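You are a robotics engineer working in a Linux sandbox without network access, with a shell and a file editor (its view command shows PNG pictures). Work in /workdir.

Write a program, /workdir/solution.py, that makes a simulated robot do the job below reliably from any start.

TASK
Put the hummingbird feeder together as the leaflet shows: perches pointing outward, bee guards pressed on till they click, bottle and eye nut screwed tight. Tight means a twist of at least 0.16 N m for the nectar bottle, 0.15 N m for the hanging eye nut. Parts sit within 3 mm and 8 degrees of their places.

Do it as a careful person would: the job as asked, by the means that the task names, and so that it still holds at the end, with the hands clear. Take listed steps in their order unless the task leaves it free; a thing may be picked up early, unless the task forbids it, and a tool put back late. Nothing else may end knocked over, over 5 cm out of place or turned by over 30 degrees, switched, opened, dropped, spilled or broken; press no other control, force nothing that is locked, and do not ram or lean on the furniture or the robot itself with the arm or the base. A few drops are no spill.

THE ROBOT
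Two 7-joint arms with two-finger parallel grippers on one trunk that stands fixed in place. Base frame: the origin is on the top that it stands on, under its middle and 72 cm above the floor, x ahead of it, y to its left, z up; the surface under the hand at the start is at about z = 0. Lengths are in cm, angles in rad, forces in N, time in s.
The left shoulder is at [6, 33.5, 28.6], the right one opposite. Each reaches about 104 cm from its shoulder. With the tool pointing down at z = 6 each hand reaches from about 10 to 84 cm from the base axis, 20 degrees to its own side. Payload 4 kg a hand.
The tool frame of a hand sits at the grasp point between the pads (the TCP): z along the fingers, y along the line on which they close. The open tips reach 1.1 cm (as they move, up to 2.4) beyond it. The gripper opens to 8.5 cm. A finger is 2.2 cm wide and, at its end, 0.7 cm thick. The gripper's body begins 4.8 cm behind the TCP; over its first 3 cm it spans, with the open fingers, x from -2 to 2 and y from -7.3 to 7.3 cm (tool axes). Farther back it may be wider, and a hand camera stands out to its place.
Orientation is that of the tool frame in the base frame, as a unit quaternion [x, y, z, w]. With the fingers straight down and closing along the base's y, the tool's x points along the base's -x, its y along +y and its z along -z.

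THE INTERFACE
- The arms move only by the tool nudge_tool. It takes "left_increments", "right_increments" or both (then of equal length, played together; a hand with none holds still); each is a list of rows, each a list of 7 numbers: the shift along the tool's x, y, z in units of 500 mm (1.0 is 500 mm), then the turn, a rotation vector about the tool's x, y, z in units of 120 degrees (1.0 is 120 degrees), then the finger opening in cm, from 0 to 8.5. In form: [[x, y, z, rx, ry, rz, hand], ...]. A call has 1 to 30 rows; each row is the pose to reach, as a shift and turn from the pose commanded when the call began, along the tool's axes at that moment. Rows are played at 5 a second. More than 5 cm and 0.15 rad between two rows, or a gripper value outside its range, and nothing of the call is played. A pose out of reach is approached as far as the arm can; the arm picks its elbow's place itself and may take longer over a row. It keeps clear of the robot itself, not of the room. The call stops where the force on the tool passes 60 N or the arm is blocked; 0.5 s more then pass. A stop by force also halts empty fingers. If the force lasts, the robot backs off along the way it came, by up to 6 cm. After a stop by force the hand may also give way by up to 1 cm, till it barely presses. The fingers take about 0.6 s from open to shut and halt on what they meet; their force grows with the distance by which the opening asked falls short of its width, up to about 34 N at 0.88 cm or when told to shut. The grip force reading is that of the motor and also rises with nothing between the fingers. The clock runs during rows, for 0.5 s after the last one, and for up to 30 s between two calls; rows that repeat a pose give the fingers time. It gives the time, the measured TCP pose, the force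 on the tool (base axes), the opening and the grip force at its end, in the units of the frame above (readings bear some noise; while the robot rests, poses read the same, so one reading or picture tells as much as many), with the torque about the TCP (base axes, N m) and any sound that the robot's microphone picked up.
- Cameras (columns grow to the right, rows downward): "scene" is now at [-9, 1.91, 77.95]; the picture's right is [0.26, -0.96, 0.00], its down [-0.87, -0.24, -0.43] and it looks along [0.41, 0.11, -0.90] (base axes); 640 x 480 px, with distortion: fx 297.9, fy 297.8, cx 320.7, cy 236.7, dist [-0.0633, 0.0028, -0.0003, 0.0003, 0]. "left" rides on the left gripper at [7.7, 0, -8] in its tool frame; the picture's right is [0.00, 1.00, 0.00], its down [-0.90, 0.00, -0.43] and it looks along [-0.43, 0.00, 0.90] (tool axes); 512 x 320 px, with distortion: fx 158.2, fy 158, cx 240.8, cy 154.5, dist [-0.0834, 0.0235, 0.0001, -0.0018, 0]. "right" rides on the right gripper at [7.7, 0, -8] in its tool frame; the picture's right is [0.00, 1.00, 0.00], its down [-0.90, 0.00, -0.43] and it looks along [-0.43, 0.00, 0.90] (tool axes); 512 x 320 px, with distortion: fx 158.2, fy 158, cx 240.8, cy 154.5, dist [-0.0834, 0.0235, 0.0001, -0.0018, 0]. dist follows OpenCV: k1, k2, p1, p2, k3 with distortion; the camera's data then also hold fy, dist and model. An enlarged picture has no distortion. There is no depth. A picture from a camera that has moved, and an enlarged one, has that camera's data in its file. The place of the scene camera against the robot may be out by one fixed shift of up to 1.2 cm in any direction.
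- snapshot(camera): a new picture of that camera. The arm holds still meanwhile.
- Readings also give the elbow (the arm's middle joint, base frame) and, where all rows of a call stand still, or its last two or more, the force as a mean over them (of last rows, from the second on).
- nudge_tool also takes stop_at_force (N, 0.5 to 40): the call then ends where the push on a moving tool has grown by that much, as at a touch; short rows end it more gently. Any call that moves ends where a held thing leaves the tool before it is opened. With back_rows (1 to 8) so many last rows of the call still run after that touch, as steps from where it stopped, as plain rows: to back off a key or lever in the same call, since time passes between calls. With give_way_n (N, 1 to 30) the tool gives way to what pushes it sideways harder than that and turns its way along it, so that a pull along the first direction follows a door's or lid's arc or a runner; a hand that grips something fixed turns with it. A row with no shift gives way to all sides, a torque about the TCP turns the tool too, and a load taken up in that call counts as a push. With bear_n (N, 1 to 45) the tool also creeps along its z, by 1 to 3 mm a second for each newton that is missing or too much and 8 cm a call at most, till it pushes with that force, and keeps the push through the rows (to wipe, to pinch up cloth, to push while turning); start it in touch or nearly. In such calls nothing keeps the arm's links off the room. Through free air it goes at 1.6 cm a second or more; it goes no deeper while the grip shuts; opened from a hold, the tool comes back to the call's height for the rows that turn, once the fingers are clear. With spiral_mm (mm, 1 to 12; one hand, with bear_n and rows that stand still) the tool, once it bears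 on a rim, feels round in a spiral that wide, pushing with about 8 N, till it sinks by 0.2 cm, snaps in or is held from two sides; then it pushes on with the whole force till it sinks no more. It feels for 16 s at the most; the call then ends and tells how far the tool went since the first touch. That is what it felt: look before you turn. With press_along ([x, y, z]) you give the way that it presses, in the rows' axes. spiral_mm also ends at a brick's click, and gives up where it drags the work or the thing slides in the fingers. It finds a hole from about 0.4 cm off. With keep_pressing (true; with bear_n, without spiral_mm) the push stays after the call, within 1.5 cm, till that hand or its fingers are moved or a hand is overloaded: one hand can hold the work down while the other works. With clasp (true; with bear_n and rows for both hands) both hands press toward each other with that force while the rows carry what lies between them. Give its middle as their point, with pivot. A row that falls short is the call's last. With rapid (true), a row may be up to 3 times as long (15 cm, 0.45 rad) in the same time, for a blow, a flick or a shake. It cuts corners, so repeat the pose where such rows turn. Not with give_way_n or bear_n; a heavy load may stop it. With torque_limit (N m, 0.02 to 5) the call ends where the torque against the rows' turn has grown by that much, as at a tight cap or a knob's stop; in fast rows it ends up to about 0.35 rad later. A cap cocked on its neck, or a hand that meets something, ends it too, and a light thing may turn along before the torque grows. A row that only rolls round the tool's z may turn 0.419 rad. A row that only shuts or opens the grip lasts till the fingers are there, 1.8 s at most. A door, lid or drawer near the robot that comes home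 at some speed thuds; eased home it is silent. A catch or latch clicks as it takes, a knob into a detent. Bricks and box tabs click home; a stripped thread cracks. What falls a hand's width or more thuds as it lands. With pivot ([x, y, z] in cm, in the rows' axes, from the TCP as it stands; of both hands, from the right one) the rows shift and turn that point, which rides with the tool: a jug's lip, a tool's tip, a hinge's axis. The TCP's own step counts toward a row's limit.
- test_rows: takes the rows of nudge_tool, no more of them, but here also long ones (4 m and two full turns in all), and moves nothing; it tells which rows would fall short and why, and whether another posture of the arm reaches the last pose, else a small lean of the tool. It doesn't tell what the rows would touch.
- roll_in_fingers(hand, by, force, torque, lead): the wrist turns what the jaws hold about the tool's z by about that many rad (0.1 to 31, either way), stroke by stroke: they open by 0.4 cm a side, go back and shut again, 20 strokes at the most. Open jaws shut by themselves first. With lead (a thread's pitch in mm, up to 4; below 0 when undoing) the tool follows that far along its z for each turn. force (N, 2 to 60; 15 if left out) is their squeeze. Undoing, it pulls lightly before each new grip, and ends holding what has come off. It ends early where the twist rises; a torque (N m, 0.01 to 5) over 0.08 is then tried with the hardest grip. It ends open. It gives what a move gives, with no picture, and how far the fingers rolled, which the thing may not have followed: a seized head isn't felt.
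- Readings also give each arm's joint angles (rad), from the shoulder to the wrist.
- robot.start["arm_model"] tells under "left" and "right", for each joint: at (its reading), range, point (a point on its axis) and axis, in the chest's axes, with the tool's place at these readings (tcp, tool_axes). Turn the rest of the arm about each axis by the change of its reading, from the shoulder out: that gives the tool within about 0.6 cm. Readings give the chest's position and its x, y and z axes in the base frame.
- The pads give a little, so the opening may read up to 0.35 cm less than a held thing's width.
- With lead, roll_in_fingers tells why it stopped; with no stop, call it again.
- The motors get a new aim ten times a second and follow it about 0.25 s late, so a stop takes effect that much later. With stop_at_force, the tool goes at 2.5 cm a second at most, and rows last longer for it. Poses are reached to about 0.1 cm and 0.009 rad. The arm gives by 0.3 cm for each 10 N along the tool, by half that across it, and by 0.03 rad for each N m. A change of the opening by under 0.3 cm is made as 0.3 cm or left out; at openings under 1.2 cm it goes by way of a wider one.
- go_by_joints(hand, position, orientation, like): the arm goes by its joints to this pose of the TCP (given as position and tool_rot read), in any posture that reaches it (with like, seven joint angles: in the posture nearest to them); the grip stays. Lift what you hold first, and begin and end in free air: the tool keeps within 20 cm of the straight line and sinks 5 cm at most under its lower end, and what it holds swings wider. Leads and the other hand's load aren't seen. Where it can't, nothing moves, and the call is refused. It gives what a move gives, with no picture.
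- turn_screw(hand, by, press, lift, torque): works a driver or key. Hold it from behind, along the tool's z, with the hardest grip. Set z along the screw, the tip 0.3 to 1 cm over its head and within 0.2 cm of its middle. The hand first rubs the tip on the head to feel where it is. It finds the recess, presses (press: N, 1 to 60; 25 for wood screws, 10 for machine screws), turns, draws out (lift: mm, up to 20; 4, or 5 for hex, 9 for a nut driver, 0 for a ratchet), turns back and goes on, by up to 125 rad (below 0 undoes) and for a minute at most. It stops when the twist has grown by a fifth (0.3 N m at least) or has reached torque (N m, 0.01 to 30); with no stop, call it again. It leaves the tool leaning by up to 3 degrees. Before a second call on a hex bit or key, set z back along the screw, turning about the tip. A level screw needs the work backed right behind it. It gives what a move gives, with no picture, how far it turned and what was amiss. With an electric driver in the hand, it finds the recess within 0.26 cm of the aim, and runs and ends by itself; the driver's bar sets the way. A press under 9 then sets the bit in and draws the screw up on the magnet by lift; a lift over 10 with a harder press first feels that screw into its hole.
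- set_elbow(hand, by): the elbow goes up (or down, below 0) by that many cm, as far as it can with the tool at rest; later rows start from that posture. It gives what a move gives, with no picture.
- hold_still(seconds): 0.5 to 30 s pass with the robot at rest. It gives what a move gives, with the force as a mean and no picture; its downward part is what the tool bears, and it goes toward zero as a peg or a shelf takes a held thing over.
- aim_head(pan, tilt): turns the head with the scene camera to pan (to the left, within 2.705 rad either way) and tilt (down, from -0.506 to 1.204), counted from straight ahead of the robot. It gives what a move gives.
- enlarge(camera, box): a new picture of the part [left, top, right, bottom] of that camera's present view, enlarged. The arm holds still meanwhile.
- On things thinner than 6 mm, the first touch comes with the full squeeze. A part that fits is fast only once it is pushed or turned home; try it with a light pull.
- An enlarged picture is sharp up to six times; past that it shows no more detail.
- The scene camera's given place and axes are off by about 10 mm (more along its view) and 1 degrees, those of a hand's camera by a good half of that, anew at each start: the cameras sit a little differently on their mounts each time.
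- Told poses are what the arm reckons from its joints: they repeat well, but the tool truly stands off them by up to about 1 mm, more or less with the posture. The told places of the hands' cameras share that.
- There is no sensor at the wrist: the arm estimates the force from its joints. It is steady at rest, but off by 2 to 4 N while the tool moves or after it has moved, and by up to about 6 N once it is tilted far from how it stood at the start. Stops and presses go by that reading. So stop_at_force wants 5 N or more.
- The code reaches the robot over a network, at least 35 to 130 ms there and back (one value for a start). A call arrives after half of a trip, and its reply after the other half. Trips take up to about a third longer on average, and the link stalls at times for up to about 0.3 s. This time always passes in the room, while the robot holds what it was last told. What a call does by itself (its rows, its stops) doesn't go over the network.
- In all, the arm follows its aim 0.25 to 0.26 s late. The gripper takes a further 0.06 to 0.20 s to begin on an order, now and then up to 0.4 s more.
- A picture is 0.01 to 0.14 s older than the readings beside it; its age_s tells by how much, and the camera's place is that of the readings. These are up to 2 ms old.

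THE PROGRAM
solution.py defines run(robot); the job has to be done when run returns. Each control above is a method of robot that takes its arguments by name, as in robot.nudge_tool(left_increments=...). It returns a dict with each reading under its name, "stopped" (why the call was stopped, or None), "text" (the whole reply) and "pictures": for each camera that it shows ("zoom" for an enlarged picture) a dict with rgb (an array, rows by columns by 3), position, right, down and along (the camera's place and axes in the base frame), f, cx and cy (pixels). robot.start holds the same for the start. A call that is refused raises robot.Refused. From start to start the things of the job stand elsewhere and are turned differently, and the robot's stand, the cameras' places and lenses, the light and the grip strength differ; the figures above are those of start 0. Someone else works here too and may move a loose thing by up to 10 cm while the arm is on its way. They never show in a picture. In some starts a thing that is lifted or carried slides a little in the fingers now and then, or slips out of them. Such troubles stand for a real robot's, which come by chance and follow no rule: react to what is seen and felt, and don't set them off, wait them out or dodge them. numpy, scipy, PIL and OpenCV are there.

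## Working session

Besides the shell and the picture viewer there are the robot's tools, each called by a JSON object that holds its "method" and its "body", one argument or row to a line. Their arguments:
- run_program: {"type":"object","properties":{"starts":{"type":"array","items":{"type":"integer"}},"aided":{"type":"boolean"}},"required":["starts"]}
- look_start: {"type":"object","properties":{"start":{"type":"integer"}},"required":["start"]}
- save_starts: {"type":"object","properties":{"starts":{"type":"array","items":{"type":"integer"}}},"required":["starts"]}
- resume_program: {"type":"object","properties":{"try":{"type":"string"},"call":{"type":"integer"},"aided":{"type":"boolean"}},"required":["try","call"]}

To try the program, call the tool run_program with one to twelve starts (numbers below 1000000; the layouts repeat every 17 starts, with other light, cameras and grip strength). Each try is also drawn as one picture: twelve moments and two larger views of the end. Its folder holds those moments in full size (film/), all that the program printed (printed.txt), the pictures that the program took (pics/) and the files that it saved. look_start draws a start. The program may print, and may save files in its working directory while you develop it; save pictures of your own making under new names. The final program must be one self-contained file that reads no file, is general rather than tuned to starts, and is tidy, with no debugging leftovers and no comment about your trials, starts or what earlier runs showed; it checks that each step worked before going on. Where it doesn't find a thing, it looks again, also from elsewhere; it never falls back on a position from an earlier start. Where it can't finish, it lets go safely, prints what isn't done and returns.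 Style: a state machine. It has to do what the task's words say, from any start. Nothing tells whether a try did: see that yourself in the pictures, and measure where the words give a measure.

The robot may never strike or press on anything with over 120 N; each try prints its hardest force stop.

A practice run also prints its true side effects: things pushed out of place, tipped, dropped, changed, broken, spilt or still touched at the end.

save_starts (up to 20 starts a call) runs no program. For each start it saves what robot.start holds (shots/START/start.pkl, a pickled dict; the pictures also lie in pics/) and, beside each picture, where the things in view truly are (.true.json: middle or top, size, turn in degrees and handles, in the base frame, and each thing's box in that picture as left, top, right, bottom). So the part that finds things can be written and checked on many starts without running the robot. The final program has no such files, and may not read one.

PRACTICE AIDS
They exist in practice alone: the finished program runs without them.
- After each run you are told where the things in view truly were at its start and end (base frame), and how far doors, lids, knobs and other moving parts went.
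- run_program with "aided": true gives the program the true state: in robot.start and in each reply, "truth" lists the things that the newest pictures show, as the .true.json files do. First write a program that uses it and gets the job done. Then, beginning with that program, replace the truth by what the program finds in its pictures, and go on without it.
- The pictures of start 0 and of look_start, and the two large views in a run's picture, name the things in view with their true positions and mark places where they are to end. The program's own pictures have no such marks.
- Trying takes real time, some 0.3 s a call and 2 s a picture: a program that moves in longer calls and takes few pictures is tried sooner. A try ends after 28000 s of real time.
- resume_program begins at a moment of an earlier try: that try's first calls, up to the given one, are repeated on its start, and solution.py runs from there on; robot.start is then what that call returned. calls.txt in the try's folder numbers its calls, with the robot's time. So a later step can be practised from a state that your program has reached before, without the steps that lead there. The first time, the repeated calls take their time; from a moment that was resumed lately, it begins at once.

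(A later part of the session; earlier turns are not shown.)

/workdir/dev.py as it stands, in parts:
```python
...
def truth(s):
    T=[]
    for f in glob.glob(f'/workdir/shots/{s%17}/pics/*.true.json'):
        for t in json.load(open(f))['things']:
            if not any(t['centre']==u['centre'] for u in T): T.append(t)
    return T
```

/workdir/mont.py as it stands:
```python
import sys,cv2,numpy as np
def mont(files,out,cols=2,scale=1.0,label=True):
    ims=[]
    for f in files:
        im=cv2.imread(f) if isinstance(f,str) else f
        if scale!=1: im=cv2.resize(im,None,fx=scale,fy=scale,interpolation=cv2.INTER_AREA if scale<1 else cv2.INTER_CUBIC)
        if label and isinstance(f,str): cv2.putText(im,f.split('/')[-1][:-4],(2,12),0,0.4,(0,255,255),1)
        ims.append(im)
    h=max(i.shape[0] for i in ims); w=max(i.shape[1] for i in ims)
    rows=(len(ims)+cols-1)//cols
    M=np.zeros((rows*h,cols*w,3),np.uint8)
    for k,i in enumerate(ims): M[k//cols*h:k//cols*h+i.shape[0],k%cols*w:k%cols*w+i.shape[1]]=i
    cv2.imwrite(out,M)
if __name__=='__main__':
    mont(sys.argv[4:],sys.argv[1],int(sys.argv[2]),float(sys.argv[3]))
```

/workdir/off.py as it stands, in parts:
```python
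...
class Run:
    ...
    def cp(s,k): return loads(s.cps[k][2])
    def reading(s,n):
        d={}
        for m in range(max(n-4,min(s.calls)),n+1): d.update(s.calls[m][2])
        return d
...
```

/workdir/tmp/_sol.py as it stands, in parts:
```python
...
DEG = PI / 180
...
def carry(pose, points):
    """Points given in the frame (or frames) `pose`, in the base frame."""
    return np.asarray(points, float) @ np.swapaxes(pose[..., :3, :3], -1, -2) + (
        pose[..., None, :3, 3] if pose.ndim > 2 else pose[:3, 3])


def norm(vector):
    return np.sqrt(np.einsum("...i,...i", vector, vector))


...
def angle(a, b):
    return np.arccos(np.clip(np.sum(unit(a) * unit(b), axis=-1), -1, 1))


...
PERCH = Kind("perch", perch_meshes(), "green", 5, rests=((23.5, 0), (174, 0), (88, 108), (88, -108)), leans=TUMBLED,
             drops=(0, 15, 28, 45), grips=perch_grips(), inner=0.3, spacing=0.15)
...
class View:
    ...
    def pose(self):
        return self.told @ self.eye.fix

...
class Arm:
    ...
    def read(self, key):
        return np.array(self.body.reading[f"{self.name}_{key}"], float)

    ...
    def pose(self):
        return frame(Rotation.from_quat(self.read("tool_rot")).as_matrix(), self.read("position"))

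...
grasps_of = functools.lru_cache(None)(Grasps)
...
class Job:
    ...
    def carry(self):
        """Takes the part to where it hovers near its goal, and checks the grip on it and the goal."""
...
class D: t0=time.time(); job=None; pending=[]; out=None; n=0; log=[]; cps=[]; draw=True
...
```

```bash
cd /workdir && sed -n 331,620p src/j_job.py; cat tmp/devtail.py; cat off.py; cat build.py; cat tmp/x6.py
```

```text
        height = min(carry(tool @ arm.hold, part.solid.points)[:, 2].min(), (tips[:, 2] - tips[:, 3]).min())
        arm.line(shift(Z * (1.5 - height)) @ tool)
        arm.line(shift(Z * (-0.02 - height)) @ tool, 0.2, stop_at_force=7)
        arm.release(plan.place.opening)
        part.pose, part.doubt, part.failures = part.kind.at_rest(part.pose)[0], 1.0, 0
        self.world.things.append(part)
        return self.choose

    def aim(self, seat):
        """Measures the held part and the opening below it in one picture; returns the tool's pose for the seat."""
        part, arm, world = self.part, self.plan.arm, self.world
        self.body.rest()
        mouth = seat[:3, 3] + Z * (self.step.entry - 0.5)
        view = arm.photograph(mouth + Z * 1.5, min(part.solid.radius + 2.5, 8))
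        arm.measure_load(view, world.all_but(), (0,))
        if part.kind is not COVER:
            motion, score, _ = world.refit_feeder(view.focused(mouth, 2.8), [part], 0.4, SLIDING)
            if score > 0.4:
                seat = motion @ seat
        return seat @ inverse(arm.hold)

    def insert(self):
        """Puts the part on its seat and lets go, aiming anew if it does not get there."""
        part, plan, arm, step = self.part, self.plan, self.plan.arm, self.step
        seat, clicks = self.seat_near(plan.end), self.body.clicks
        self.turned, self.idle = 0.0, []
        for spiral in (3, 4, 5):
            arm.line(shift(Z * (step.entry + 2.5)) @ seat @ inverse(arm.hold))
            if self.start_thread(seat) if part.kind is NUT else self.lower(seat, spiral):
                arm.release(plan.place.opening)
                clicked = part.kind is GUARD and self.body.clicks > clicks
                self.fast = not step.rest
                spin = heading(inverse(seat) @ part.pose) if step.thread else 0.0
                part.pose, part.doubt = seat @ shift(Z * step.rest) @ turn(Z * spin), 0.1
                self.world.feeder.append(part)
                return self.tick if clicked else self.verify
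            arm.line(shift(Z * (step.entry + 1)) @ arm.pose, 0.7)
            arm.check_load()
            self.world.track_feeder(arm.photograph(self.world.basin.middle, 11), [part])
            seat = self.seat_near(seat)
        self.count["replan"] += 3
        raise Trouble(f"the {part.kind.name} does not go onto its seat")

    def lower(self, seat, spiral):
        """Lowers the held part, feeling for the opening if it catches; tells whether it went in."""
        arm, step, clicks = self.plan.arm, self.step, self.body.clicks
        tool = self.aim(seat)
        if step.thread:
            tool = self.gauge(tool)
        caught = tool[2, 3] + min(step.rest + 0.4, (step.rest + step.entry) / 2)
        arm.line(shift(Z * (step.entry + 0.6)) @ tool, 1.0)
        arm.line(shift(Z * (step.rest - 0.4)) @ tool, 0.15, stop_at_force=7)
        arm.check_load()
        if arm.pose[2, 3] > caught:
            arm.bear(9, spiral_mm=spiral)
            arm.ease()
        return arm.pose[2, 3] < caught or self.body.clicks > clicks

    def gauge(self, tool):
        """Touches the rim of the basin's neck with the bottle; returns the tool's pose, corrected in height."""
        arm, entry = self.plan.arm, self.step.entry
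        beside = shift(0.75 * unit(tool[:3, 1] * (1, 1, 0))) @ tool
        arm.line(shift(Z * (entry + 0.7)) @ beside, 1.0)
        arm.line(shift(Z * (entry - 0.8)) @ beside, 0.15, stop_at_force=7)
        tool = shift(Z * (arm.pose[2, 3] - tool[2, 3] - entry)) @ tool
        arm.line(shift(Z * 0.5) @ arm.pose, 1.0)
        return tool

    def start_thread(self, seat):
        """Sets the held nut on its stud and turns it; tells whether the thread drew it down."""
        arm, step = self.plan.arm, self.step
        back, ahead = self.pilot.leeway(arm, arm.q, seat[:3, 3], arm.width, ())
        run_up = min(max(4.5 - ahead, 0), back - 0.6)
        arm.glide(arm.orbit(seat[:3, 3], -run_up))
        tool = self.aim(seat @ turn(Z * run_up))
        arm.line(shift(Z * (step.entry + 0.5)) @ tool, 1.0)
        arm.line(shift(Z * (step.rest - 0.5)) @ tool, 0.15, stop_at_force=7)
        arm.check_load()
        arm.bear(9)
        start, axis = arm.pose, (arm.pose @ arm.hold)[:3, 3]
        for _ in range(2):
            arm.bear(9, arm.orbit(axis, min(ahead + run_up, 4.5) / 2))
        self.turned = arm.rolled_since(start)
        caught = start[2, 3] - arm.pose[2, 3] > 0.4 * step.thread.lead * self.turned
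        arm.ease()
        if not caught:
            arm.glide(arm.orbit(axis, -self.turned - 0.6))
            arm.line(shift(Z * 1.2) @ arm.pose, 0.3)
            arm.glide(arm.orbit(axis, run_up + 0.6))
        return caught

    def verify(self):
        """Checks in a picture that the part is on its seat, and goes on to fasten it if it needs that."""
        if self.unconfirmed([self.part], 3):
            return self.reject
        return self.tick if self.fast else self.screw if self.step.thread else self.press

    def tick(self):
        """Strikes the part's seat off the list."""
        places = np.array(self.seats())[:, :3, 3]
        nearest = norm(places - self.part.pose[:3, 3]).argmin()
        self.part.pose = frame(self.part.pose[:3, :3], places[nearest])
        del self.todo[nearest]
        self.count.clear()
        self.part = None
        return self.choose

    def unconfirmed(self, parts, views):
        """Those of the feeder's parts that no picture shows on their seats, from here or from other sides."""
        arm, earlier = min(self.body.arms, key=lambda arm: arm.parked), []
        while parts and len(earlier) < views:
            if earlier or arm.parked:
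                arm = self.face(parts[0].middle, [arm, arm.other], earlier, parts[:1])
            self.body.rest()
            self.sight_feeder(arm)
            earlier.append(arm.pose @ arm.mount)
            parts = [part for part in parts if not self.is_seated(arm, part)]
        return parts

    def is_seated(self, arm, part):
        """Whether a picture shows a part of the feeder where it should be."""
        view = arm.photograph(part.middle, part.solid.radius + 1.5)
        trial, others = Thing(part.kind, part.pose), self.world.all_but(part)
        view = view.around(part.middle, part.solid.radius + 1, 60 / part.solid.radius + 10)
        slide(view, trial, 0.3, others)
        fit([trial.expect(SNUG)], [view], reaches_for(view, trial, 0.2), others)
        distance, twist = gap(part.kind.twin_near(trial.pose, part.pose), part.pose)
        return trial.score > 0.4 and trial.seen > 0.25 and distance < 0.4 and twist < 9 * DEG

    def reject(self):
        """Counts a part that is not properly on its seat among the loose ones again."""
        part, self.doubted = self.part, self.step
        self.world.feeder.remove(part)
        self.world.things.append(part)
        self.world.hints.append((part.kind, part.middle))
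        part.doubt, part.failures = 0.45, part.failures + 1
        return self.look

    def recheck(self):
        """Looks whether a seat that counts as empty has its part after all."""
        world, step, middle = self.world, self.step, self.world.basin.middle
        arm = self.face(middle, self.arms_for(middle), self.looks_at(middle), world.feeder)
        self.looks_at(middle).append(arm.pose @ arm.mount)
        self.body.rest()
        self.sight_feeder(arm)
        for seat in self.seats():
            part = Thing(step.kind, seat @ shift(Z * step.rest))
            if self.is_seated(arm, part):
                world.things = [thing for thing in world.things if not clashes(thing, [part])]
                world.feeder.append(part)
                self.part, self.fast = part, not step.rest
                return self.verify
        return self.choose

    def press(self):
        """Pushes a bee guard home with the shut finger tips; if it does not click, once more and harder."""
        part, clicks, again = self.part, self.body.clicks, self.tried("press") > 1
        top = shift(part.pose[:3, 3] + Z * (part.solid.high[2] + tip_reach(0)))
        tools = [top @ pointing(k * PI / 4) for k in range(8)]
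        arm, tool = self.pilot.stand_over(self.arms_for(part.middle), tools, 0, [part], 4)
        self.body.rest()
        before = part.middle
        self.world.track_feeder(arm.photograph(self.world.basin.middle, 11))
        tool = shift(part.middle - before) @ tool
        arm.line(shift(Z * 0.6) @ tool, 1.0)
        arm.bear(38 if again else 28, [arm.pose] * 12)
        arm.line(shift(Z * BACK) @ tool)
        arm.grip(3)
        self.fast = again
        return self.tick if self.body.clicks > clicks else self.verify

    def screw(self):
        """Turns the part by half turns until it is tight."""
        part, thread, before = self.part, self.step.thread, self.part.pose
        tools = [part.pose @ twin @ thread.grasp for twin in part.kind.twins]
        arm, tool = self.pilot.stand_over(self.arms_for(part.middle), tools, thread.opening, [part], 8, PI + 0.3)
        self.body.rest()
        if self.tried("stand") % 3 and not (self.sight_feeder(arm) and gap(before, part.pose)[0] < 1.5):
            return self.screw
        blocked = arm.line(part.pose @ inverse(before) @ tool, 0.5, stop_at_force=9)["stopped"]
        back, ahead = self.pilot.leeway(arm, arm.q, part.pose[:3, 3], thread.opening, [part])
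        span = (ahead - back + PI) / 2
        for _ in range(0 if blocked else int(max(thread.travel - self.turned, 0) / PI) + 5):
            if span < 0.5:
                arm.glide(arm.roll(-PI))
                span += PI
            rise = (part.pose @ thread.grasp)[2, 3] - arm.pose[2, 3]
            if abs(rise) > 0.15:
                arm.line(shift(Z * rise) @ arm.pose)
            arm.grip(0)
            gripped = abs(arm.width - thread.width) < 0.4
            if gripped:
                span -= self.stroke(arm, span)
            arm.grip(thread.opening)
            if self.fast or not gripped:
                break
        arm.line(shift(Z * 8) @ arm.pose)
        if not self.fast:
            raise Trouble(f"the {part.kind.name} could not be screwed tight")
        self.body.rest()
        self.sight_feeder(arm)
        return self.tick

    def stroke(self, arm, span):
        """Turns the gripped part clockwise by up to `span`, bearing down so that the feeder stays; returns the angle."""
        part, thread = self.part, self.step.thread
        arm.bear(BEARING)
        start, done, tight = arm.pose, 0.0, False
        self.idle.append(arm.twist)
        for _ in range(10):
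            free = thread.travel - 1.4 - self.turned - done
            poses = arm.roll(min(span - done, free), 0.25) if free > 0.3 else arm.roll(min(span - done, 0.5), 0.1)
            if arm.bear(BEARING, poses, torque_limit=0.3)["stopped"] or arm.twist > np.mean(self.idle) + TIGHT:
                tight = self.measure_twist(arm) > TIGHT
            done = arm.rolled_since(start)
            if tight or span - done < 0.3:
                break
        jammed = tight and self.turned + done < thread.travel - PI and self.tried("jam") < 3
        if jammed:
            arm.bear(BEARING, arm.roll(-done, 0.2))
            done = 0.0
        sunk = np.clip(start[2, 3] - arm.pose[2, 3], 0, 1.2 * thread.lead * max(done, 0))
        arm.ease()
        part.pose = part.pose @ shift(-Z * sunk) @ turn(-Z * done)
        self.turned, self.fast = self.turned + done, tight and not jammed
        return done

    def measure_twist(self, arm):
        """The twist that the gripped part holds against a little further turning."""
        twists = []
        arm.bear(BEARING)
        for by in (0.1, 0.04, 0.04):
            arm.bear(BEARING, arm.roll(by, 0.05))
            twists.append(arm.twist)
        return np.mean(twists) - np.mean(self.idle)

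    def inspect(self):
        """Looks the finished feeder over, and puts back on the list what is no longer on its seat."""
        world, self.inspected = self.world, True
        missing = self.unconfirmed([part for part in world.feeder if part.kind in (GUARD, PERCH)], 6)
        self.todo = [(step, seat) for step in STEPS for seat in step.seats for part in missing
                     if part.kind is step.kind and gap(world.basin.pose @ seat, part.pose)[0] < 1]
        world.feeder = [part for part in world.feeder if part not in missing]
        self.doubted = self.step if self.todo else None
        return self.choose

    def recover(self):
        """After trouble: gets the arms clear, and goes on from how things stand."""
        for arm in self.body.arms:
            if arm.lost_load:
                lost, arm.load = arm.load, None
                spot = carry(arm.pose @ arm.hold, lost.solid.middle) * (1, 1, 0) + Z
                self.world.hints.append((lost.kind, spot))
                arm.grip(arm.held_width + 1)
                arm.line(shift(Z * 4) @ arm.pose, stop_at_force=10)
                self.look_about(spot, 14, [arm, arm.other], ())
                return self.choose
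            if not arm.load and not arm.opening:
                arm.grip(arm.width + 2)
            if self.pilot.room(arm, arm.q[None], arm.width, arm.cargo, other=arm.other.q)[0] < 0:
                arm.line(shift(Z * 4) @ arm.pose, 0.7, stop_at_force=10)
        if not self.ready:
            return self.survey
        if any(arm.load for arm in self.body.arms):
            return self.replan
        if self.part in self.world.feeder:
            return self.tick if self.fast and self.step.thread else self.verify
        if self.part:
            self.part.failures += 1
        return self.choose

    def finish(self):
        for arm in self.body.arms:
            self.pilot.park(arm)

    def give_up(self):
        """Lets go safely, gets the hands out of the way and tells what is not done."""
        for arm in self.body.arms:
            with contextlib.suppress(Trouble):
                if arm.load:
                    drop = carry(arm.pose @ arm.hold, arm.load.solid.points)[:, 2].min()
                    arm.line(shift(-Z * drop) @ arm.pose, 0.5, stop_at_force=7)
                    arm.release(min(arm.width + 1.5, OPEN))
                self.pilot.park(arm)
        print("Not done:", ", ".join(step.kind.name for step, _ in self.todo))


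def run(robot):
    job = Job(robot)
    job.run(job.survey)


# ================================================================ DEV HARNESS
import time, pickle, io, sys, traceback, base64, zlib
np.set_printoptions(precision=2,suppress=True,linewidth=200)
KINDS={k.name:k for k in (*BY_SIZE,BASIN,LEAFLET,TABLE)}
class Pk(pickle.Pickler):
    def persistent_id(s,o):
        if isinstance(o,Kind): return ('kind',o.name)
        if isinstance(o,Step): return ('step',o.kind.name)
        if isinstance(o,Solid):
            for k in KINDS.values():
                if k.solid is o: return ('solid',k.name)
        if isinstance(o,(Spy,View)): return ('none',0)
        if isinstance(o,type) and o.__name__ in ('Job','Body','Arm','World','Pilot','Thing','Eye','Chain','Plan','Goal','Visit'): return ('cls',o.__name__)
class Up(pickle.Unpickler):
    def persistent_load(s,p):
        t,n=p
        return {'kind':lambda:KINDS[n],'solid':lambda:KINDS[n].solid,'step':lambda:[x for x in STEPS if x.kind.name==n][0],'none':lambda:None,'cls':lambda:globals()[n]}[t]()
def dumps(job):
    job.body.reading={k:v for k,v in job.body.reading.items() if k not in('pictures','arm_model','truth')}
    f=io.BytesIO(); Pk(f).dump(job); return f.getvalue()
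def loads(b):
    j=Up(io.BytesIO(b)).load()
    for k,v in dict(doubted=None,inspected=False,turned=0.,idle=[]).items(): j.__dict__.setdefault(k,v)
    j.pilot.__dict__.setdefault('misses',0)
    return j
class D: t0=time.time(); job=None; pending=[]; out=None; n=0; log=[]; cps=[]; draw=True
def say(*a):
    print(*[f'{x:.2f}' if isinstance(x,(float,np.floating)) else x for x in a],file=D.out); D.out.flush()
def overlay(view,things):
    im=view.rgb[:,:,::-1].clip(0,255).astype(np.uint8).copy()
    for b in things:
        if view.local(b.middle)[2]<2 or not view.shows(view.project(b.middle),-b.solid.radius*view.scale(b.middle)): continue
        o=Outline(view,b,[c for c in things if c is not b],500)
        if not len(o.points): continue
        px=o.locate()[1]
        for (x,y),r in zip(np.rint(px).astype(int),o.rim): im[y,x]=(255,0,255) if r else (255,120,0)
        cv2.putText(im,f'{b.kind.name.split()[-1][:2]}{b.score*100:.0f}',tuple(np.clip(px.max(0),10,view.size-[35,3]).astype(int).tolist()),0,.38,(255,0,0),1)
    return im
def flush():
    while D.pending and D.draw:
        n,v=D.pending.pop(0); j=D.job
        try:
            im=overlay(v,j.world.all_but()+[a.load for a in j.body.arms if a.load]+([j.world.table] if j.world.table and not v.screens else []))
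            cv2.putText(im,f'{n} {D.state}',(2,12),0,.4,(0,255,255),1); cv2.imwrite(f'v{n:04d}.jpg',im)
        except Exception as e: say('overlay',repr(e))
class Spy:
    def __init__(s,robot): s._r=robot; s.start=robot.start; s.Refused=robot.Refused
    def __getattr__(s,name):
        def f(**k):
            flush()
            try: r=getattr(s._r,name)(**k)
            except s.Refused as e:
                say('  REFUSED',name,str(e)[:300]); D.log.append((D.n,name,k,str(e))); raise
            D.n+=1
            D.log.append((D.n,name,k,{a:({c:{x:y for x,y in p.items() if x!='rgb'} for c,p in b.items()} if a=='pictures' else b) for a,b in r.items() if a!='truth'}))
            extra={a:b for a,b in r.items() if not a.startswith(('left_','right_','left j','right j','chest','head','stopped in','hardest','stops so')) and a not in('time','text','pictures','stopped','truth')}
            if name!='enlarge' and (r['stopped'] or extra): say('  ',D.n,name,(r['stopped'] or '')[:110],str(extra)[:400] if extra else '')
            return r
        return f
def after(cls,name,fn):
    old=getattr(cls,name)
    def new(*a,**k):
        t=time.process_time(); r=old(*a,**k); fn(r,time.process_time()-t,*a,**k); return r
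    setattr(cls,name,new)
def p6(T): return np.r_[T[:3,3],rotvec(T[:3,:3])/DEG]
def att(T): return f'{T[:3,3]} tilt {np.arccos(np.clip(T[2,2],-1,1))/DEG:.0f}'
after(Arm,'photograph',lambda r,t,*a:D.pending.append((D.n,r)))
after(Body,'overview',lambda r,t,*a:D.pending.append((D.n,r)))
after(Pilot,'transfer',lambda r,t,s,arm,part,goal,skip=(),twist=0:say('   transfer',arm.name,'seat' if goal.step else 'aside',len(skip),twist,t,
      r and f'lean {angle(r.pick.tool[:3,2],-Z)/DEG:.0f}>{angle(r.place.tool[:3,2],-Z)/DEG:.0f} w {r.width} open {r.pick.opening:.1f} {r.place.opening:.1f} to {att(r.end)}'))
def wrapd(cls,name,get,label):
    old=getattr(cls,name)
    def new(*a,**k):
        A=get(*a).copy(); r=old(*a,**k); B=get(*a); say('  ',D.n,name,r,label(A,B,*a)); return r
    setattr(cls,name,new)
dl=lambda A,B:np.r_[B[:3,3]-A[:3,3],rotvec(B[:3,:3]@A[:3,:3].T)/DEG]
wrapd(World,'track',lambda s,v,t,*a:t.pose,lambda A,B,s,v,t,*a:f'{dl(A,B)} z {t.cloud[:,2].min():.2f} s {t.score:.2f}')
after(World,'refit_feeder',lambda r,t,*a:setattr(D,'rf',r[1:]))
wrapd(World,'track_feeder',lambda s,*a:s.basin.pose,lambda A,B,s,*a:f'{dl(A,B)} s {np.array(D.rf)}')
after(World,'refit_feeder',lambda r,t,s,v,o,reach,spread:spread is SLIDING and say('    local',carry(r[0],v.focus[0])-v.focus[0],r[1],r[2]))
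def rd(arm,tag):
    say('    ',D.n,tag,'p',arm.pose[:3,3],'q7',arm.q[6],'F',arm.read('contact_force'),'T',np.array2string(arm.read('ft_torque'),precision=3),'w',arm.read('grip_width'))
def dz(arm):
    j=D.job
    if arm.load and j.plan.goal.step and D.state=='insert': return (arm.pose@arm.hold)[:3,3]-j.seat_near(j.plan.end)[:3,3]
_bear=Arm.bear
def bear(s,force,poses=(),**k):
    a=dz(s); r=_bear(s,force,poses,**k)
    if 'spiral_mm' in k: say('    spiral',a,'->',dz(s))
    return r
Arm.bear=bear
_rel=Arm.release
def release(s,o):
    if dz(s) is not None: say('    release at',dz(s))
    _rel(s,o)
Arm.release=release
_fit=fit
def fit(things,*a,**k):
    _fit(things,*a,**k); D.lastfit=things[0]
after(Job,'is_seated',lambda r,t,s,arm,part:say('  ',D.n,'seated',r,dl(part.pose,part.kind.twin_near(D.lastfit.pose,part.pose)),'s',D.lastfit.score,'seen',D.lastfit.seen))
wrapd(Arm,'measure_load',lambda s,*a:s.hold,lambda A,B,s,*a:f'{dl(A,B)} s {s.load.score:.2f} w {s.read("grip_width")} y {carry(B,s.load.solid.middle)[1]:.2f}')
after(Job,'stroke',lambda r,t,s,arm,span:say('    ',D.n,f'stroke {r:.2f}/{span:.2f} turned {s.turned:.1f} z {s.part.pose[2,3]:.2f} tcp {arm.pose[:3,3]} q7 {arm.q[6]:.2f} idle {s.idle[-1]:.2f} w {arm.width}',s.fast))
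after(Job,'measure_twist',lambda r,t,s,arm:say('    ',D.n,'twist',r))
after(Job,'gauge',lambda r,t,s,tool:say('    gauge',r[2,3]-tool[2,3]))
after(Job,'start_thread',lambda r,t,s,seat:say('    thread',r,s.turned,dz(s.plan.arm),[round(c[3][s.plan.arm.name+'_position'][2],2) for c in D.log[-5:]]))
wrapd(World,'find_feeder',lambda s,*a:s.basin.pose,lambda A,B,s,*a:f'{dl(A,B)}')
def state_line(j,name):
    flush(); D.state=name
    D.cps.append((D.n,name,dumps(j)))
    p=j.part
    say(f'[{len(D.cps)-1}] #{D.n} t={j.body.reading["time"]:.0f} cpu={time.process_time():.0f} w={time.time()-D.t0:.0f} {name}',f'{p.kind.name} {att(p.pose)} s {p.score:.2f}' if p and name in('look','make_plan') else '')
def save():
    pickle.dump((D.log,D.cps),open('log.pkl','wb'))
def devrun(j,state):
    while state:
        state_line(j,state.__name__)
        if state.__name__=='choose': save()
        try: state=state()
        except (Trouble, ValueError, IndexError, cv2.error) as e:
            say('TROUBLE',e if isinstance(e,Trouble) else traceback.format_exc()); print('Trouble:',str(e)[:90])
            j.troubles+=1
            state=j.recover if j.troubles<getattr(D,"most",8) else j.give_up
        if j.body.reading['time']>getattr(D,'limit',2600) or time.time()-D.t0>getattr(D,'wall',4500): say('LIMIT'); print('LIMIT'); break
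        if hasattr(D,'stop') and state and D.stop(j,state.__name__): break
    state_line(j,'end')
RESUME=None
def setup(job): pass
def run(robot):
    D.out=open('log.txt','w'); spy=Spy(robot)
    try:
        if RESUME:
            D.n,name,b=RESUME; job=D.job=loads(zlib.decompress(base64.b64decode(b))); job.body.robot=spy; job.body.reading.update(robot.start)
        else:
            job=D.job=Job(spy); name='survey'
        setup(job); devrun(job,getattr(job,name))
    except Exception:
        say(traceback.format_exc()); print(traceback.format_exc()[-600:])
    save()
"""Offline access to dev runs: exec(open('off.py').read())"""
from dev import *
exec(compile(source()+open('/workdir/tmp/devtail.py').read(),'/workdir/tmp/_sol.py','exec'),globals()); open('/workdir/tmp/_sol.py','w').write(source()+open('/workdir/tmp/devtail.py').read()); draw.g=globals()
D.out=sys.stdout; D.draw=False
class Run:
    def __init__(s,name):
        s.dir=glob.glob(f'/workdir/runs/{name}*')[0]; s.log,s.cps=pickle.load(open(s.dir+'/log.pkl','rb'))
        s.calls={n:(nm,k,r) for n,nm,k,r in s.log if not isinstance(r,str)}
        s.files=sorted(glob.glob(s.dir+'/pics/*zoom.png')); s.shots=[n for n,(nm,k,r) in s.calls.items() if nm=='enlarge']
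    def job(s,n):
        return loads([c for c in s.cps if c[0]<n][-1][2])
    def cp(s,k): return loads(s.cps[k][2])
    def reading(s,n):
        d={}
        for m in range(max(n-4,min(s.calls)),n+1): d.update(s.calls[m][2])
        return d
    def view(s,n,job=None):
        job=job or s.job(n); nm,k,r=s.calls[n]; p=dict(r['pictures']['zoom']); f=s.files[s.shots.index(n)]
        assert abs(json.load(open(f[:-4]+'.json'))['f']-p['f'])<1,'index'
        p['rgb']=cv2.imread(f)[:,:,::-1]; job.body.reading.update(s.reading(n))
        arm=job.body.arms[HANDS.index(k['camera'])]; job.body.enlarge=lambda *a:p
        return arm.photograph(np.zeros(3),1),arm
"""build.py [final] [extra files...] [resume RUN CP]"""
import sys,pickle,base64,zlib
from dev import source
a=sys.argv[1:]; s=source()
if 'final' not in a:
    s+=open('tmp/devtail.py').read()
    for f in a:
        if f.endswith('.py'): s+='\n'+open(f).read()
    if 'resume' in a:
        i=a.index('resume'); n,name,b=pickle.load(open(f'runs/{a[i+1]}/log.pkl','rb'))[1][int(a[i+2])]
        s+=f'\nRESUME=({n},{name!r},{base64.b64encode(zlib.compress(b))!r})\n'; print('resume at call',n,name)
compile(s,'solution.py','exec'); open('solution.py','w').write(s); print(len(s.splitlines()),'lines')
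def setup(job):
    D.limit=3000; D.wall=4800; D.most=12
```

```bash
cd /workdir && ls runs/ | tail -14; ls runs/015_start60; cat st.sh sh.sh; grep -v '^ ' runs/015_start60/log.txt | sed -n '120,150p' | cut -c1-150; cat dev.py | head -60
```

```text
014_start6
014_start9
015_start51
015_start52
015_start53
015_start54
015_start55
015_start56
015_start57
015_start58
015_start59
015_start60
015_start61
015_start62
calls.txt
film
film.png
log.pkl
log.txt
pics
printed.txt
solution.py
v0012.jpg
v0015.jpg
v0018.jpg
v0021.jpg
v0024.jpg
v0028.jpg
v0031.jpg
v0034.jpg
v0037.jpg
v0039.jpg
v0041.jpg
v0043.jpg
v0045.jpg
v0048.jpg
v0052.jpg
v0060.jpg
v0061.jpg
v0064.jpg
v0070.jpg
v0071.jpg
v0074.jpg
v0075.jpg
v0079.jpg
v0087.jpg
v0088.jpg
v0091.jpg
v0099.jpg
v0100.jpg
v0103.jpg
v0104.jpg
v0108.jpg
v0116.jpg
v0117.jpg
v0120.jpg
v0128.jpg
v0129.jpg
v0132.jpg
v0133.jpg
v0137.jpg
v0145.jpg
v0146.jpg
v0149.jpg
v0155.jpg
v0158.jpg
v0164.jpg
v0167.jpg
v0173.jpg
v0177.jpg
v0184.jpg
v0185.jpg
v0189.jpg
v0197.jpg
v0198.jpg
v0199.jpg
v0202.jpg
v0203.jpg
v0206.jpg
v0212.jpg
v0215.jpg
v0223.jpg
v0224.jpg
v0227.jpg
v0228.jpg
v0229.jpg
v0234.jpg
v0235.jpg
v0239.jpg
v0247.jpg
v0248.jpg
v0251.jpg
v0257.jpg
v0258.jpg
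v0261.jpg
v0262.jpg
v0266.jpg
v0274.jpg
v0275.jpg
v0278.jpg
v0286.jpg
v0287.jpg
v0290.jpg
v0291.jpg
v0295.jpg
v0303.jpg
v0304.jpg
v0307.jpg
v0313.jpg
v0314.jpg
v0318.jpg
v0325.jpg
v0326.jpg
v0330.jpg
v0338.jpg
v0339.jpg
v0342.jpg
v0348.jpg
v0349.jpg
v0353.jpg
v0360.jpg
v0361.jpg
v0365.jpg
v0373.jpg
v0374.jpg
v0377.jpg
v0383.jpg
v0384.jpg
v0388.jpg
v0395.jpg
v0396.jpg
v0400.jpg
v0408.jpg
v0409.jpg
v0412.jpg
v0418.jpg
v0419.jpg
v0423.jpg
v0431.jpg
v0432.jpg
v0436.jpg
v0444.jpg
v0445.jpg
v0448.jpg
v0454.jpg
v0455.jpg
v0459.jpg
v0466.jpg
v0467.jpg
v0470.jpg
v0476.jpg
v0484.jpg
v0485.jpg
v0488.jpg
v0494.jpg
v0495.jpg
v0499.jpg
v0500.jpg
v0503.jpg
v0507.jpg
v0515.jpg
v0516.jpg
v0519.jpg
v0527.jpg
v0528.jpg
v0532.jpg
v0533.jpg
v0537.jpg
v0540.jpg
v0541.jpg
v0544.jpg
v0547.jpg
v0548.jpg
v0551.jpg
v0554.jpg
v0555.jpg
v0558.jpg
v0561.jpg
v0562.jpg
v0565.jpg
v0568.jpg
v0569.jpg
v0572.jpg
v0575.jpg
v0576.jpg
v0579.jpg
v0582.jpg
v0583.jpg
v0586.jpg
v0589.jpg
v0590.jpg
v0593.jpg
v0596.jpg
v0597.jpg
v0600.jpg
v0603.jpg
v0604.jpg
v0607.jpg
v0610.jpg
v0611.jpg
v0615.jpg
v0618.jpg
v0619.jpg
v0622.jpg
v0625.jpg
v0626.jpg
v0629.jpg
v0632.jpg
v0633.jpg
v0636.jpg
v0639.jpg
v0640.jpg
v0643.jpg
v0646.jpg
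v0647.jpg
v0650.jpg
v0653.jpg
v0654.jpg
v0657.jpg
v0660.jpg
v0661.jpg
v0664.jpg
v0667.jpg
v0668.jpg
v0671.jpg
v0674.jpg
v0675.jpg
v0678.jpg
v0681.jpg
v0682.jpg
v0685.jpg
v0688.jpg
v0689.jpg
v0692.jpg
v0695.jpg
v0696.jpg
v0699.jpg
v0702.jpg
v0703.jpg
v0706.jpg
v0709.jpg
v0710.jpg
v0713.jpg
v0716.jpg
v0717.jpg
v0720.jpg
v0723.jpg
v0724.jpg
v0727.jpg
v0730.jpg
v0731.jpg
v0734.jpg
v0737.jpg
v0738.jpg
v0741.jpg
v0744.jpg
v0745.jpg
v0748.jpg
v0751.jpg
v0752.jpg
v0755.jpg
v0758.jpg
v0759.jpg
v0763.jpg
v0766.jpg
v0767.jpg
v0770.jpg
v0773.jpg
v0774.jpg
v0777.jpg
v0780.jpg
v0781.jpg
v0784.jpg
v0787.jpg
v0788.jpg
v0791.jpg
v0794.jpg
v0795.jpg
v0798.jpg
v0801.jpg
v0802.jpg
v0805.jpg
v0808.jpg
v0809.jpg
v0812.jpg
v0815.jpg
v0816.jpg
v0819.jpg
v0822.jpg
v0823.jpg
v0826.jpg
v0829.jpg
v0830.jpg
v0834.jpg
v0837.jpg
v0838.jpg
v0841.jpg
v0844.jpg
v0845.jpg
v0848.jpg
v0851.jpg
v0852.jpg
v0855.jpg
v0858.jpg
v0859.jpg
v0862.jpg
v0865.jpg
v0866.jpg
v0869.jpg
v0872.jpg
v0873.jpg
v0876.jpg
v0879.jpg
v0880.jpg
v0883.jpg
v0886.jpg
v0887.jpg
v0890.jpg
v0893.jpg
v0894.jpg
v0897.jpg
v0900.jpg
v0901.jpg
v0904.jpg
v0907.jpg
v0908.jpg
v0911.jpg
v0914.jpg
v0915.jpg
v0918.jpg
v0921.jpg
v0922.jpg
v0925.jpg
v0928.jpg
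v0929.jpg
v0932.jpg
v0935.jpg
v0936.jpg
v0939.jpg
v0942.jpg
v0943.jpg
v0946.jpg
v0949.jpg
v0950.jpg
v0953.jpg
v0956.jpg
v0957.jpg
v0960.jpg
v0963.jpg
v0964.jpg
v0967.jpg
v0971.jpg
v0972.jpg
v0976.jpg
v0979.jpg
v0980.jpg
v0983.jpg
v0986.jpg
v0987.jpg
v0990.jpg
v0993.jpg
v0994.jpg
v0998.jpg
v1001.jpg
v1002.jpg
v1005.jpg
v1008.jpg
v1009.jpg
v1012.jpg
v1015.jpg
v1016.jpg
v1019.jpg
v1022.jpg
v1023.jpg
v1026.jpg
v1029.jpg
v1030.jpg
v1033.jpg
v1036.jpg
v1037.jpg
v1040.jpg
v1043.jpg
v1044.jpg
v1047.jpg
v1050.jpg
v1051.jpg
v1054.jpg
v1057.jpg
v1058.jpg
v1061.jpg
v1064.jpg
v1065.jpg
v1068.jpg
v1071.jpg
v1072.jpg
v1075.jpg
v1078.jpg
v1079.jpg
v1082.jpg
v1085.jpg
v1086.jpg
v1089.jpg
v1092.jpg
v1093.jpg
v1096.jpg
#!/bin/bash
grep '^\[\|TROUBLE' runs/$1/log.txt | grep -v 'choose\|tick\|carry\|pick\|insert\|verify\|recover' | sed 's/ w=[0-9]*//; s/; the commanded.*//' | awk '{ if ($5=="search"||$5=="recheck"||$5=="resurvey") {printf "%s%s ", $1,substr($5,1,5); nl=1} else { if(nl) print ""; nl=0; print } }' | cut -c1-${2:-200}
#!/bin/bash
# sh.sh RUN fromCP toCP
awk -v a=$2 -v b=$3 '/^\[/{k=substr($1,2,length($1)-2)+0} k>=a&&k<=b' runs/$1/log.txt | grep -v 'None$' | grep -v 'track_feeder True' | grep -v '\] .* \(choose\|tick\) $' | sed 's/; the commanded pose.*//; s/the force on the tool changed by as much as was asked/force/; s/ w=[0-9]*//' | cut -c1-${4:-140}
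[118] #503 t=849 cpu=169 w=1974 make_plan perch [87.84  0.08  1.15] tilt 23 s 0.79
[119] #503 t=849 cpu=169 w=1975 pick 
[120] #511 t=865 cpu=170 w=1995 carry 
[121] #516 t=872 cpu=171 w=2013 insert 
[122] #525 t=888 cpu=172 w=2069 verify 
[123] #528 t=890 cpu=174 w=2080 tick 
[124] #528 t=890 cpu=174 w=2080 choose 
[125] #528 t=890 cpu=174 w=2080 look perch [102.5   13.56   1.2 ] tilt 24 s 0.70
[126] #537 t=907 cpu=181 w=2121 make_plan perch [102.89  13.56   1.25] tilt 24 s 0.83
[127] #537 t=907 cpu=181 w=2121 choose 
[128] #537 t=907 cpu=181 w=2121 look perch [102.89  13.56   1.25] tilt 24 s 0.83
[129] #544 t=917 cpu=187 w=2146 make_plan perch [102.87  13.55   1.3 ] tilt 24 s 0.80
[130] #544 t=917 cpu=187 w=2146 choose 
[131] #544 t=917 cpu=187 w=2147 look perch [102.87  13.55   1.3 ] tilt 24 s 0.80
[132] #551 t=933 cpu=192 w=2177 make_plan perch [102.84  13.59   1.26] tilt 24 s 0.79
[133] #551 t=933 cpu=192 w=2177 choose 
[134] #551 t=933 cpu=192 w=2177 look perch [102.84  13.59   1.26] tilt 24 s 0.79
[135] #558 t=959 cpu=198 w=2224 make_plan perch [102.88  13.6    1.22] tilt 24 s 0.83
[136] #558 t=959 cpu=198 w=2225 choose 
[137] #558 t=959 cpu=198 w=2225 look perch [102.88  13.6    1.22] tilt 24 s 0.83
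[138] #565 t=972 cpu=204 w=2258 make_plan perch [102.86  13.57   1.32] tilt 24 s 0.84
[139] #565 t=972 cpu=204 w=2259 choose 
[140] #565 t=972 cpu=204 w=2259 look perch [102.86  13.57   1.32] tilt 24 s 0.84
[141] #572 t=988 cpu=208 w=2287 make_plan perch [102.85  13.59   1.27] tilt 24 s 0.79
[142] #572 t=988 cpu=208 w=2287 choose 
[143] #572 t=988 cpu=208 w=2287 look perch [102.85  13.59   1.27] tilt 24 s 0.79
[144] #579 t=1009 cpu=213 w=2323 make_plan perch [102.91  13.6    1.29] tilt 24 s 0.83
[145] #579 t=1009 cpu=213 w=2324 choose 
[146] #579 t=1009 cpu=213 w=2324 look perch [102.91  13.6    1.29] tilt 24 s 0.83
[147] #586 t=1023 cpu=219 w=2351 make_plan perch [102.84  13.57   1.35] tilt 24 s 0.83
[148] #586 t=1023 cpu=219 w=2351 choose 
"""Offline helpers."""
import glob,json,pickle,sys,time,cv2,numpy as np
from mont import mont
np.set_printoptions(precision=2,suppress=True,linewidth=170)
def source(*names): return ''.join(open(f).read() for f in sorted(glob.glob('/workdir/src/*.py')) if not names or f.split('/')[-1][0] in names)
def load(g,*names):
    open('/workdir/tmp/_sol.py','w').write(source(*names)); exec(compile(source(*names),'/workdir/tmp/_sol.py','exec'),g); draw.g=g
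def pic(path):
    d=json.load(open(path[:-4]+'.json')); d['rgb']=cv2.imread(path)[:,:,::-1]; return d
def draw(view,things,others=(),k=1,label=False):
    im=cv2.resize(view.rgb[:,:,::-1].clip(0,255).astype(np.uint8),None,fx=k,fy=k,interpolation=cv2.INTER_CUBIC if k>1 else cv2.INTER_AREA)
    for b in things:
        o=draw.g['Outline'](view,b,[c for c in (*others,*things) if c is not b],1200)
        if not len(o.points): continue
        _,px,_=o.locate()
        for p,r in zip(px,o.rim):
            x,y=np.rint((p+.5)*k-.5).astype(int); im[y:y+1+(k>1.5),x:x+1+(k>1.5)]=(255,0,255) if r else (255,120,0)
        if label: cv2.putText(im,f'{b.kind.name.split()[-1][:2]}{b.score*100:.0f}',tuple(((px.max(0))*k).astype(int).tolist()),0,.38,(255,0,0),1)
    return im
def truth(s):
    T=[]
    for f in glob.glob(f'/workdir/shots/{s%17}/pics/*.true.json'):
        for t in json.load(open(f))['things']:
            if not any(t['centre']==u['centre'] for u in T): T.append(t)
    return T
```

View /workdir/runs/015_start60/film.png

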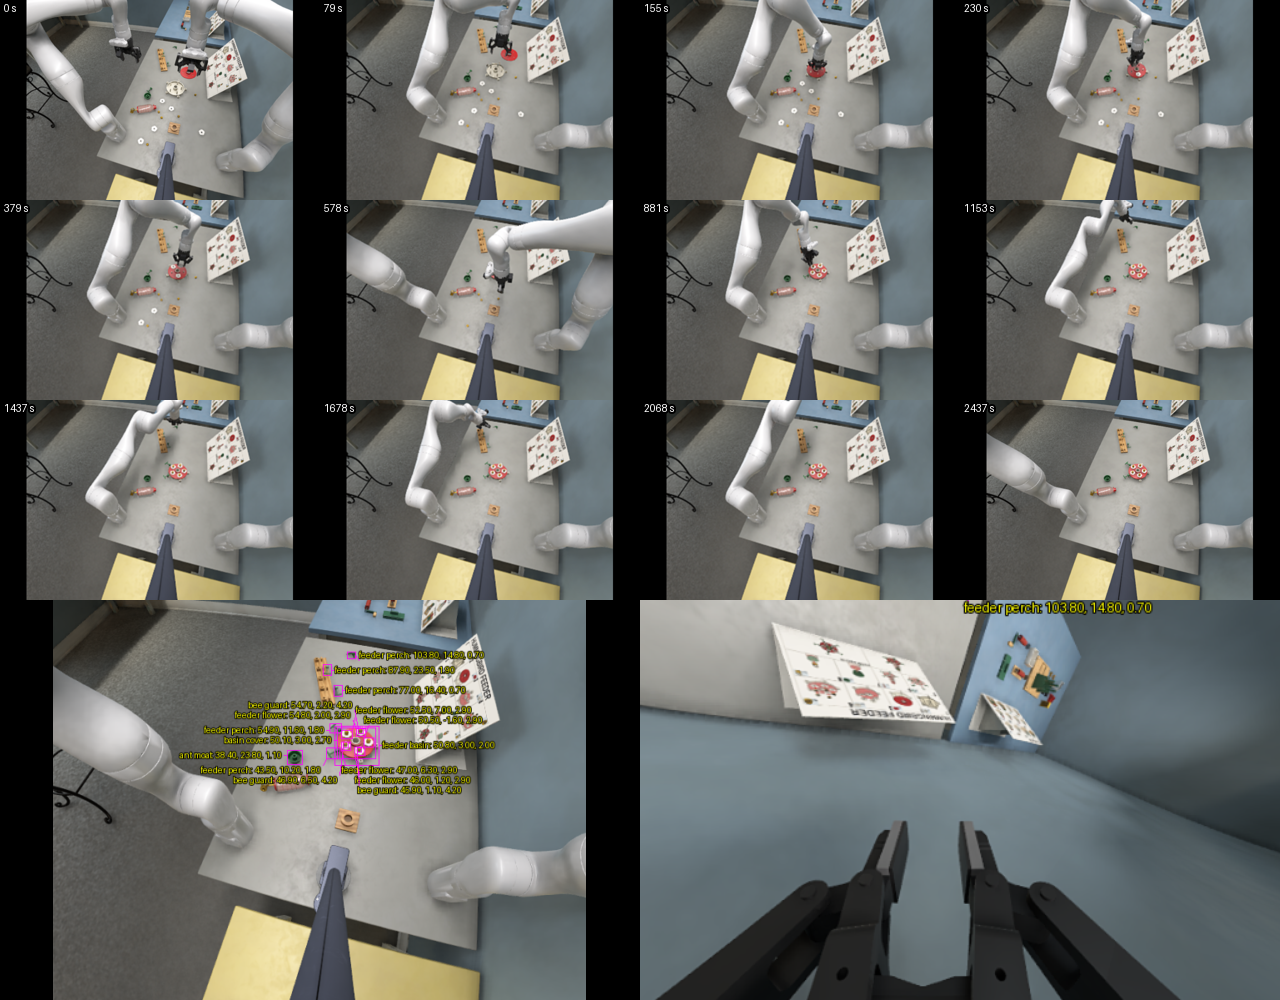

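```bash
cd /workdir && cat > tmp/r1.py <<'E'
exec(open('off.py').read())
for s in range(17):
    T=truth(s); out=[]
    for t in T:
        c=np.array(t['centre']); d=min(norm(c-[6,33.5,28.6]),norm(c-[6,-33.5,28.6]))
        if d>88 or c[0]<5: out.append(f"{t['name'] if 'name' in t else t.get('what')}:{c.round(0)[:2]}({d:.0f})")
    b=[t['centre'] for t in T if 'feeder basin' in str(t.values())]
    print(s,len(T),b[:1],' '.join(out))
print(T[0])
E
OMP_NUM_THREADS=1 python tmp/r1.py; cat runs/015_start60/printed.txt | tail -5; ls shots
```

```text
0 16 [[28.5, 16.4, 2.0]] 
1 16 [[29.0, 16.6, 2.0]] 
2 16 [[36.6, 19.7, 2.0]] 
3 16 [[53.3, 3.3, 2.0]] feeder flower:[ 2. 26.](29) feeder perch:[102.  21.](101)
4 16 [[53.3, -5.6, 2.0]] basin cover:[86. -7.](89) feeder perch:[84. -1.](89) feeder perch:[99.  8.](101) bee guard:[ 4. 14.](34)
5 16 [[29.8, -26.9, 2.0]] 
6 16 [[28.4, 18.5, 2.0]] 
7 16 [[34.9, 21.5, 2.0]] feeder flower:[-15.   2.](47) ant moat:[ 0. 22.](30) bee guard:[ 3. 11.](36)
8 16 [[51.4, 6.5, 2.0]] basin cover:[93. -1.](97) feeder perch:[102.  14.](102)
9 16 [[51.6, 4.7, 2.0]] feeder perch:[87.  1.](91) feeder perch:[104.  15.](103)
10 16 [[29.4, -24.9, 2.0]] 
11 16 [[40.7, -7.2, 2.0]] feeder perch:[94.  4.](97)
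12 16 [[51.4, 6.5, 2.0]] basin cover:[88. -3.](92) feeder perch:[92. -4.](95)
13 16 [[49.3, -6.4, 2.0]] feeder flower:[ 91. -24.](90)
14 16 [[29.5, -12.8, 2.0]] 
15 16 [[20.2, 8.1, 2.0]] 
16 16 [[63.9, -2.5, 2.0]] basin cover:[84. -2.](89) feeder perch:[90. -2.](94) feeder perch:[87.  5.](90)
{'name': 'feeder basin', 'centre': [63.9, -2.5, 2.0], 'size': [16.5, 17.3, 4.0], 'yaw': -79.0, 'tilt': 0, 'foot_top_z': [0.0, 4.1], 'box': [323, 157, 373, 199]}
Trouble: the flower does not go onto its seat
Not done: perch, perch, perch, bottle, ant moat, eye nut
0
1
10
11
12
13
14
15
16
2
3
4
5
6
7
8
9
```

```bash
cd /workdir && cat > tmp/r2.py <<'E'
exec(open('off.py').read())
R=Run('015_start60'); j=R.cp(126); j.body.reading.update(R.reading(537)); D.job=j
arm=j.body.arms[0]; c=arm.chain; print(c.shoulder,c.upper,c.fore,c.hand,c.low,c.high)
part=j.part; print(part.pose, part.middle, norm(part.middle-c.shoulder))
g=grasps_of(PERCH); index=np.arange(len(g.tools))
tools=part.pose@g.tools
wr=tools[:,:3,3]-c.hand*tools[:,:3,2]; d=norm(wr-c.shoulder)-c.upper-c.fore
heights=(carry(part.pose,g.marks.reshape(-1,3))[:,2].reshape(-1,7)-[0,0,0,0,4.6,2.2,2.5])
lean=angle(tools[:,:3,2],-Z)/DEG
for lo in (0.16,0,-0.3,-1):
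    ok=heights.min(1)>lo; k=np.flatnonzero(ok)[np.argsort(d[ok])[:4]]
    print(lo,[(round(d[i],2),g.widths[i],round(lean[i]),round(g.quality[i],2)) for i in k])
for w in (1.3,0.5,4.35):
    ok=(heights.min(1)>0.16)&(g.widths==w); print(w,d[ok].min())
E
OMP_NUM_THREADS=1 python tmp/r2.py; grep -n "left_joint\|range" -A0 start0/*.json 2>/dev/null | head -3
```

```text
[ 6.01 33.54 28.59] 42.078692846853386 31.439859151697647 30.95003962048054 [-3.05 -2.2  -3.05  0.03 -3.05 -2.04 -3.05] [3.05 2.2  3.05 2.46 3.05 2.04 3.05]
[[  0.58  -0.78   0.26 102.89]
 [  0.71   0.63   0.32  13.56]
 [ -0.41   0.     0.91   1.25]
 [  0.     0.     0.     1.  ]] [103.78  14.66   0.66] 103.42779495074221
0.16 [(np.float64(16.42), np.float64(1.3), 56, np.float64(0.38)), (np.float64(16.43), np.float64(1.3), 56, np.float64(0.38)), (np.float64(16.44), np.float64(1.3), 56, np.float64(0.38)), (np.float64(16.45), np.float64(1.3), 56, np.float64(0.38))]
0 [(np.float64(16.42), np.float64(1.3), 56, np.float64(0.38)), (np.float64(16.43), np.float64(1.3), 56, np.float64(0.38)), (np.float64(16.44), np.float64(1.3), 56, np.float64(0.38)), (np.float64(16.45), np.float64(1.3), 56, np.float64(0.38))]
-0.3 [(np.float64(16.42), np.float64(1.3), 56, np.float64(0.38)), (np.float64(16.43), np.float64(1.3), 56, np.float64(0.38)), (np.float64(16.44), np.float64(1.3), 56, np.float64(0.38)), (np.float64(16.45), np.float64(1.3), 56, np.float64(0.38))]
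-1 [(np.float64(-2.91), np.float64(0.5), 78, np.float64(0.36)), (np.float64(-2.76), np.float64(0.5), 78, np.float64(0.49)), (np.float64(-2.53), np.float64(0.5), 75, np.float64(0.33)), (np.float64(-2.38), np.float64(0.5), 75, np.float64(0.44))]
1.3 16.4175127185826
0.5 20.65319935367495Traceback (most recent call last):
  File "/workdir/tmp/r2.py", line 14, in <module>
    ok=(heights.min(1)>0.16)&(g.widths==w); print(w,d[ok].min())
                                                    ~~~~~~~~~^^
    return umr_minimum(a, axis, None, out, keepdims, initial, where)
ValueError: zero-size array to reduction operation minimum which has no identity
```

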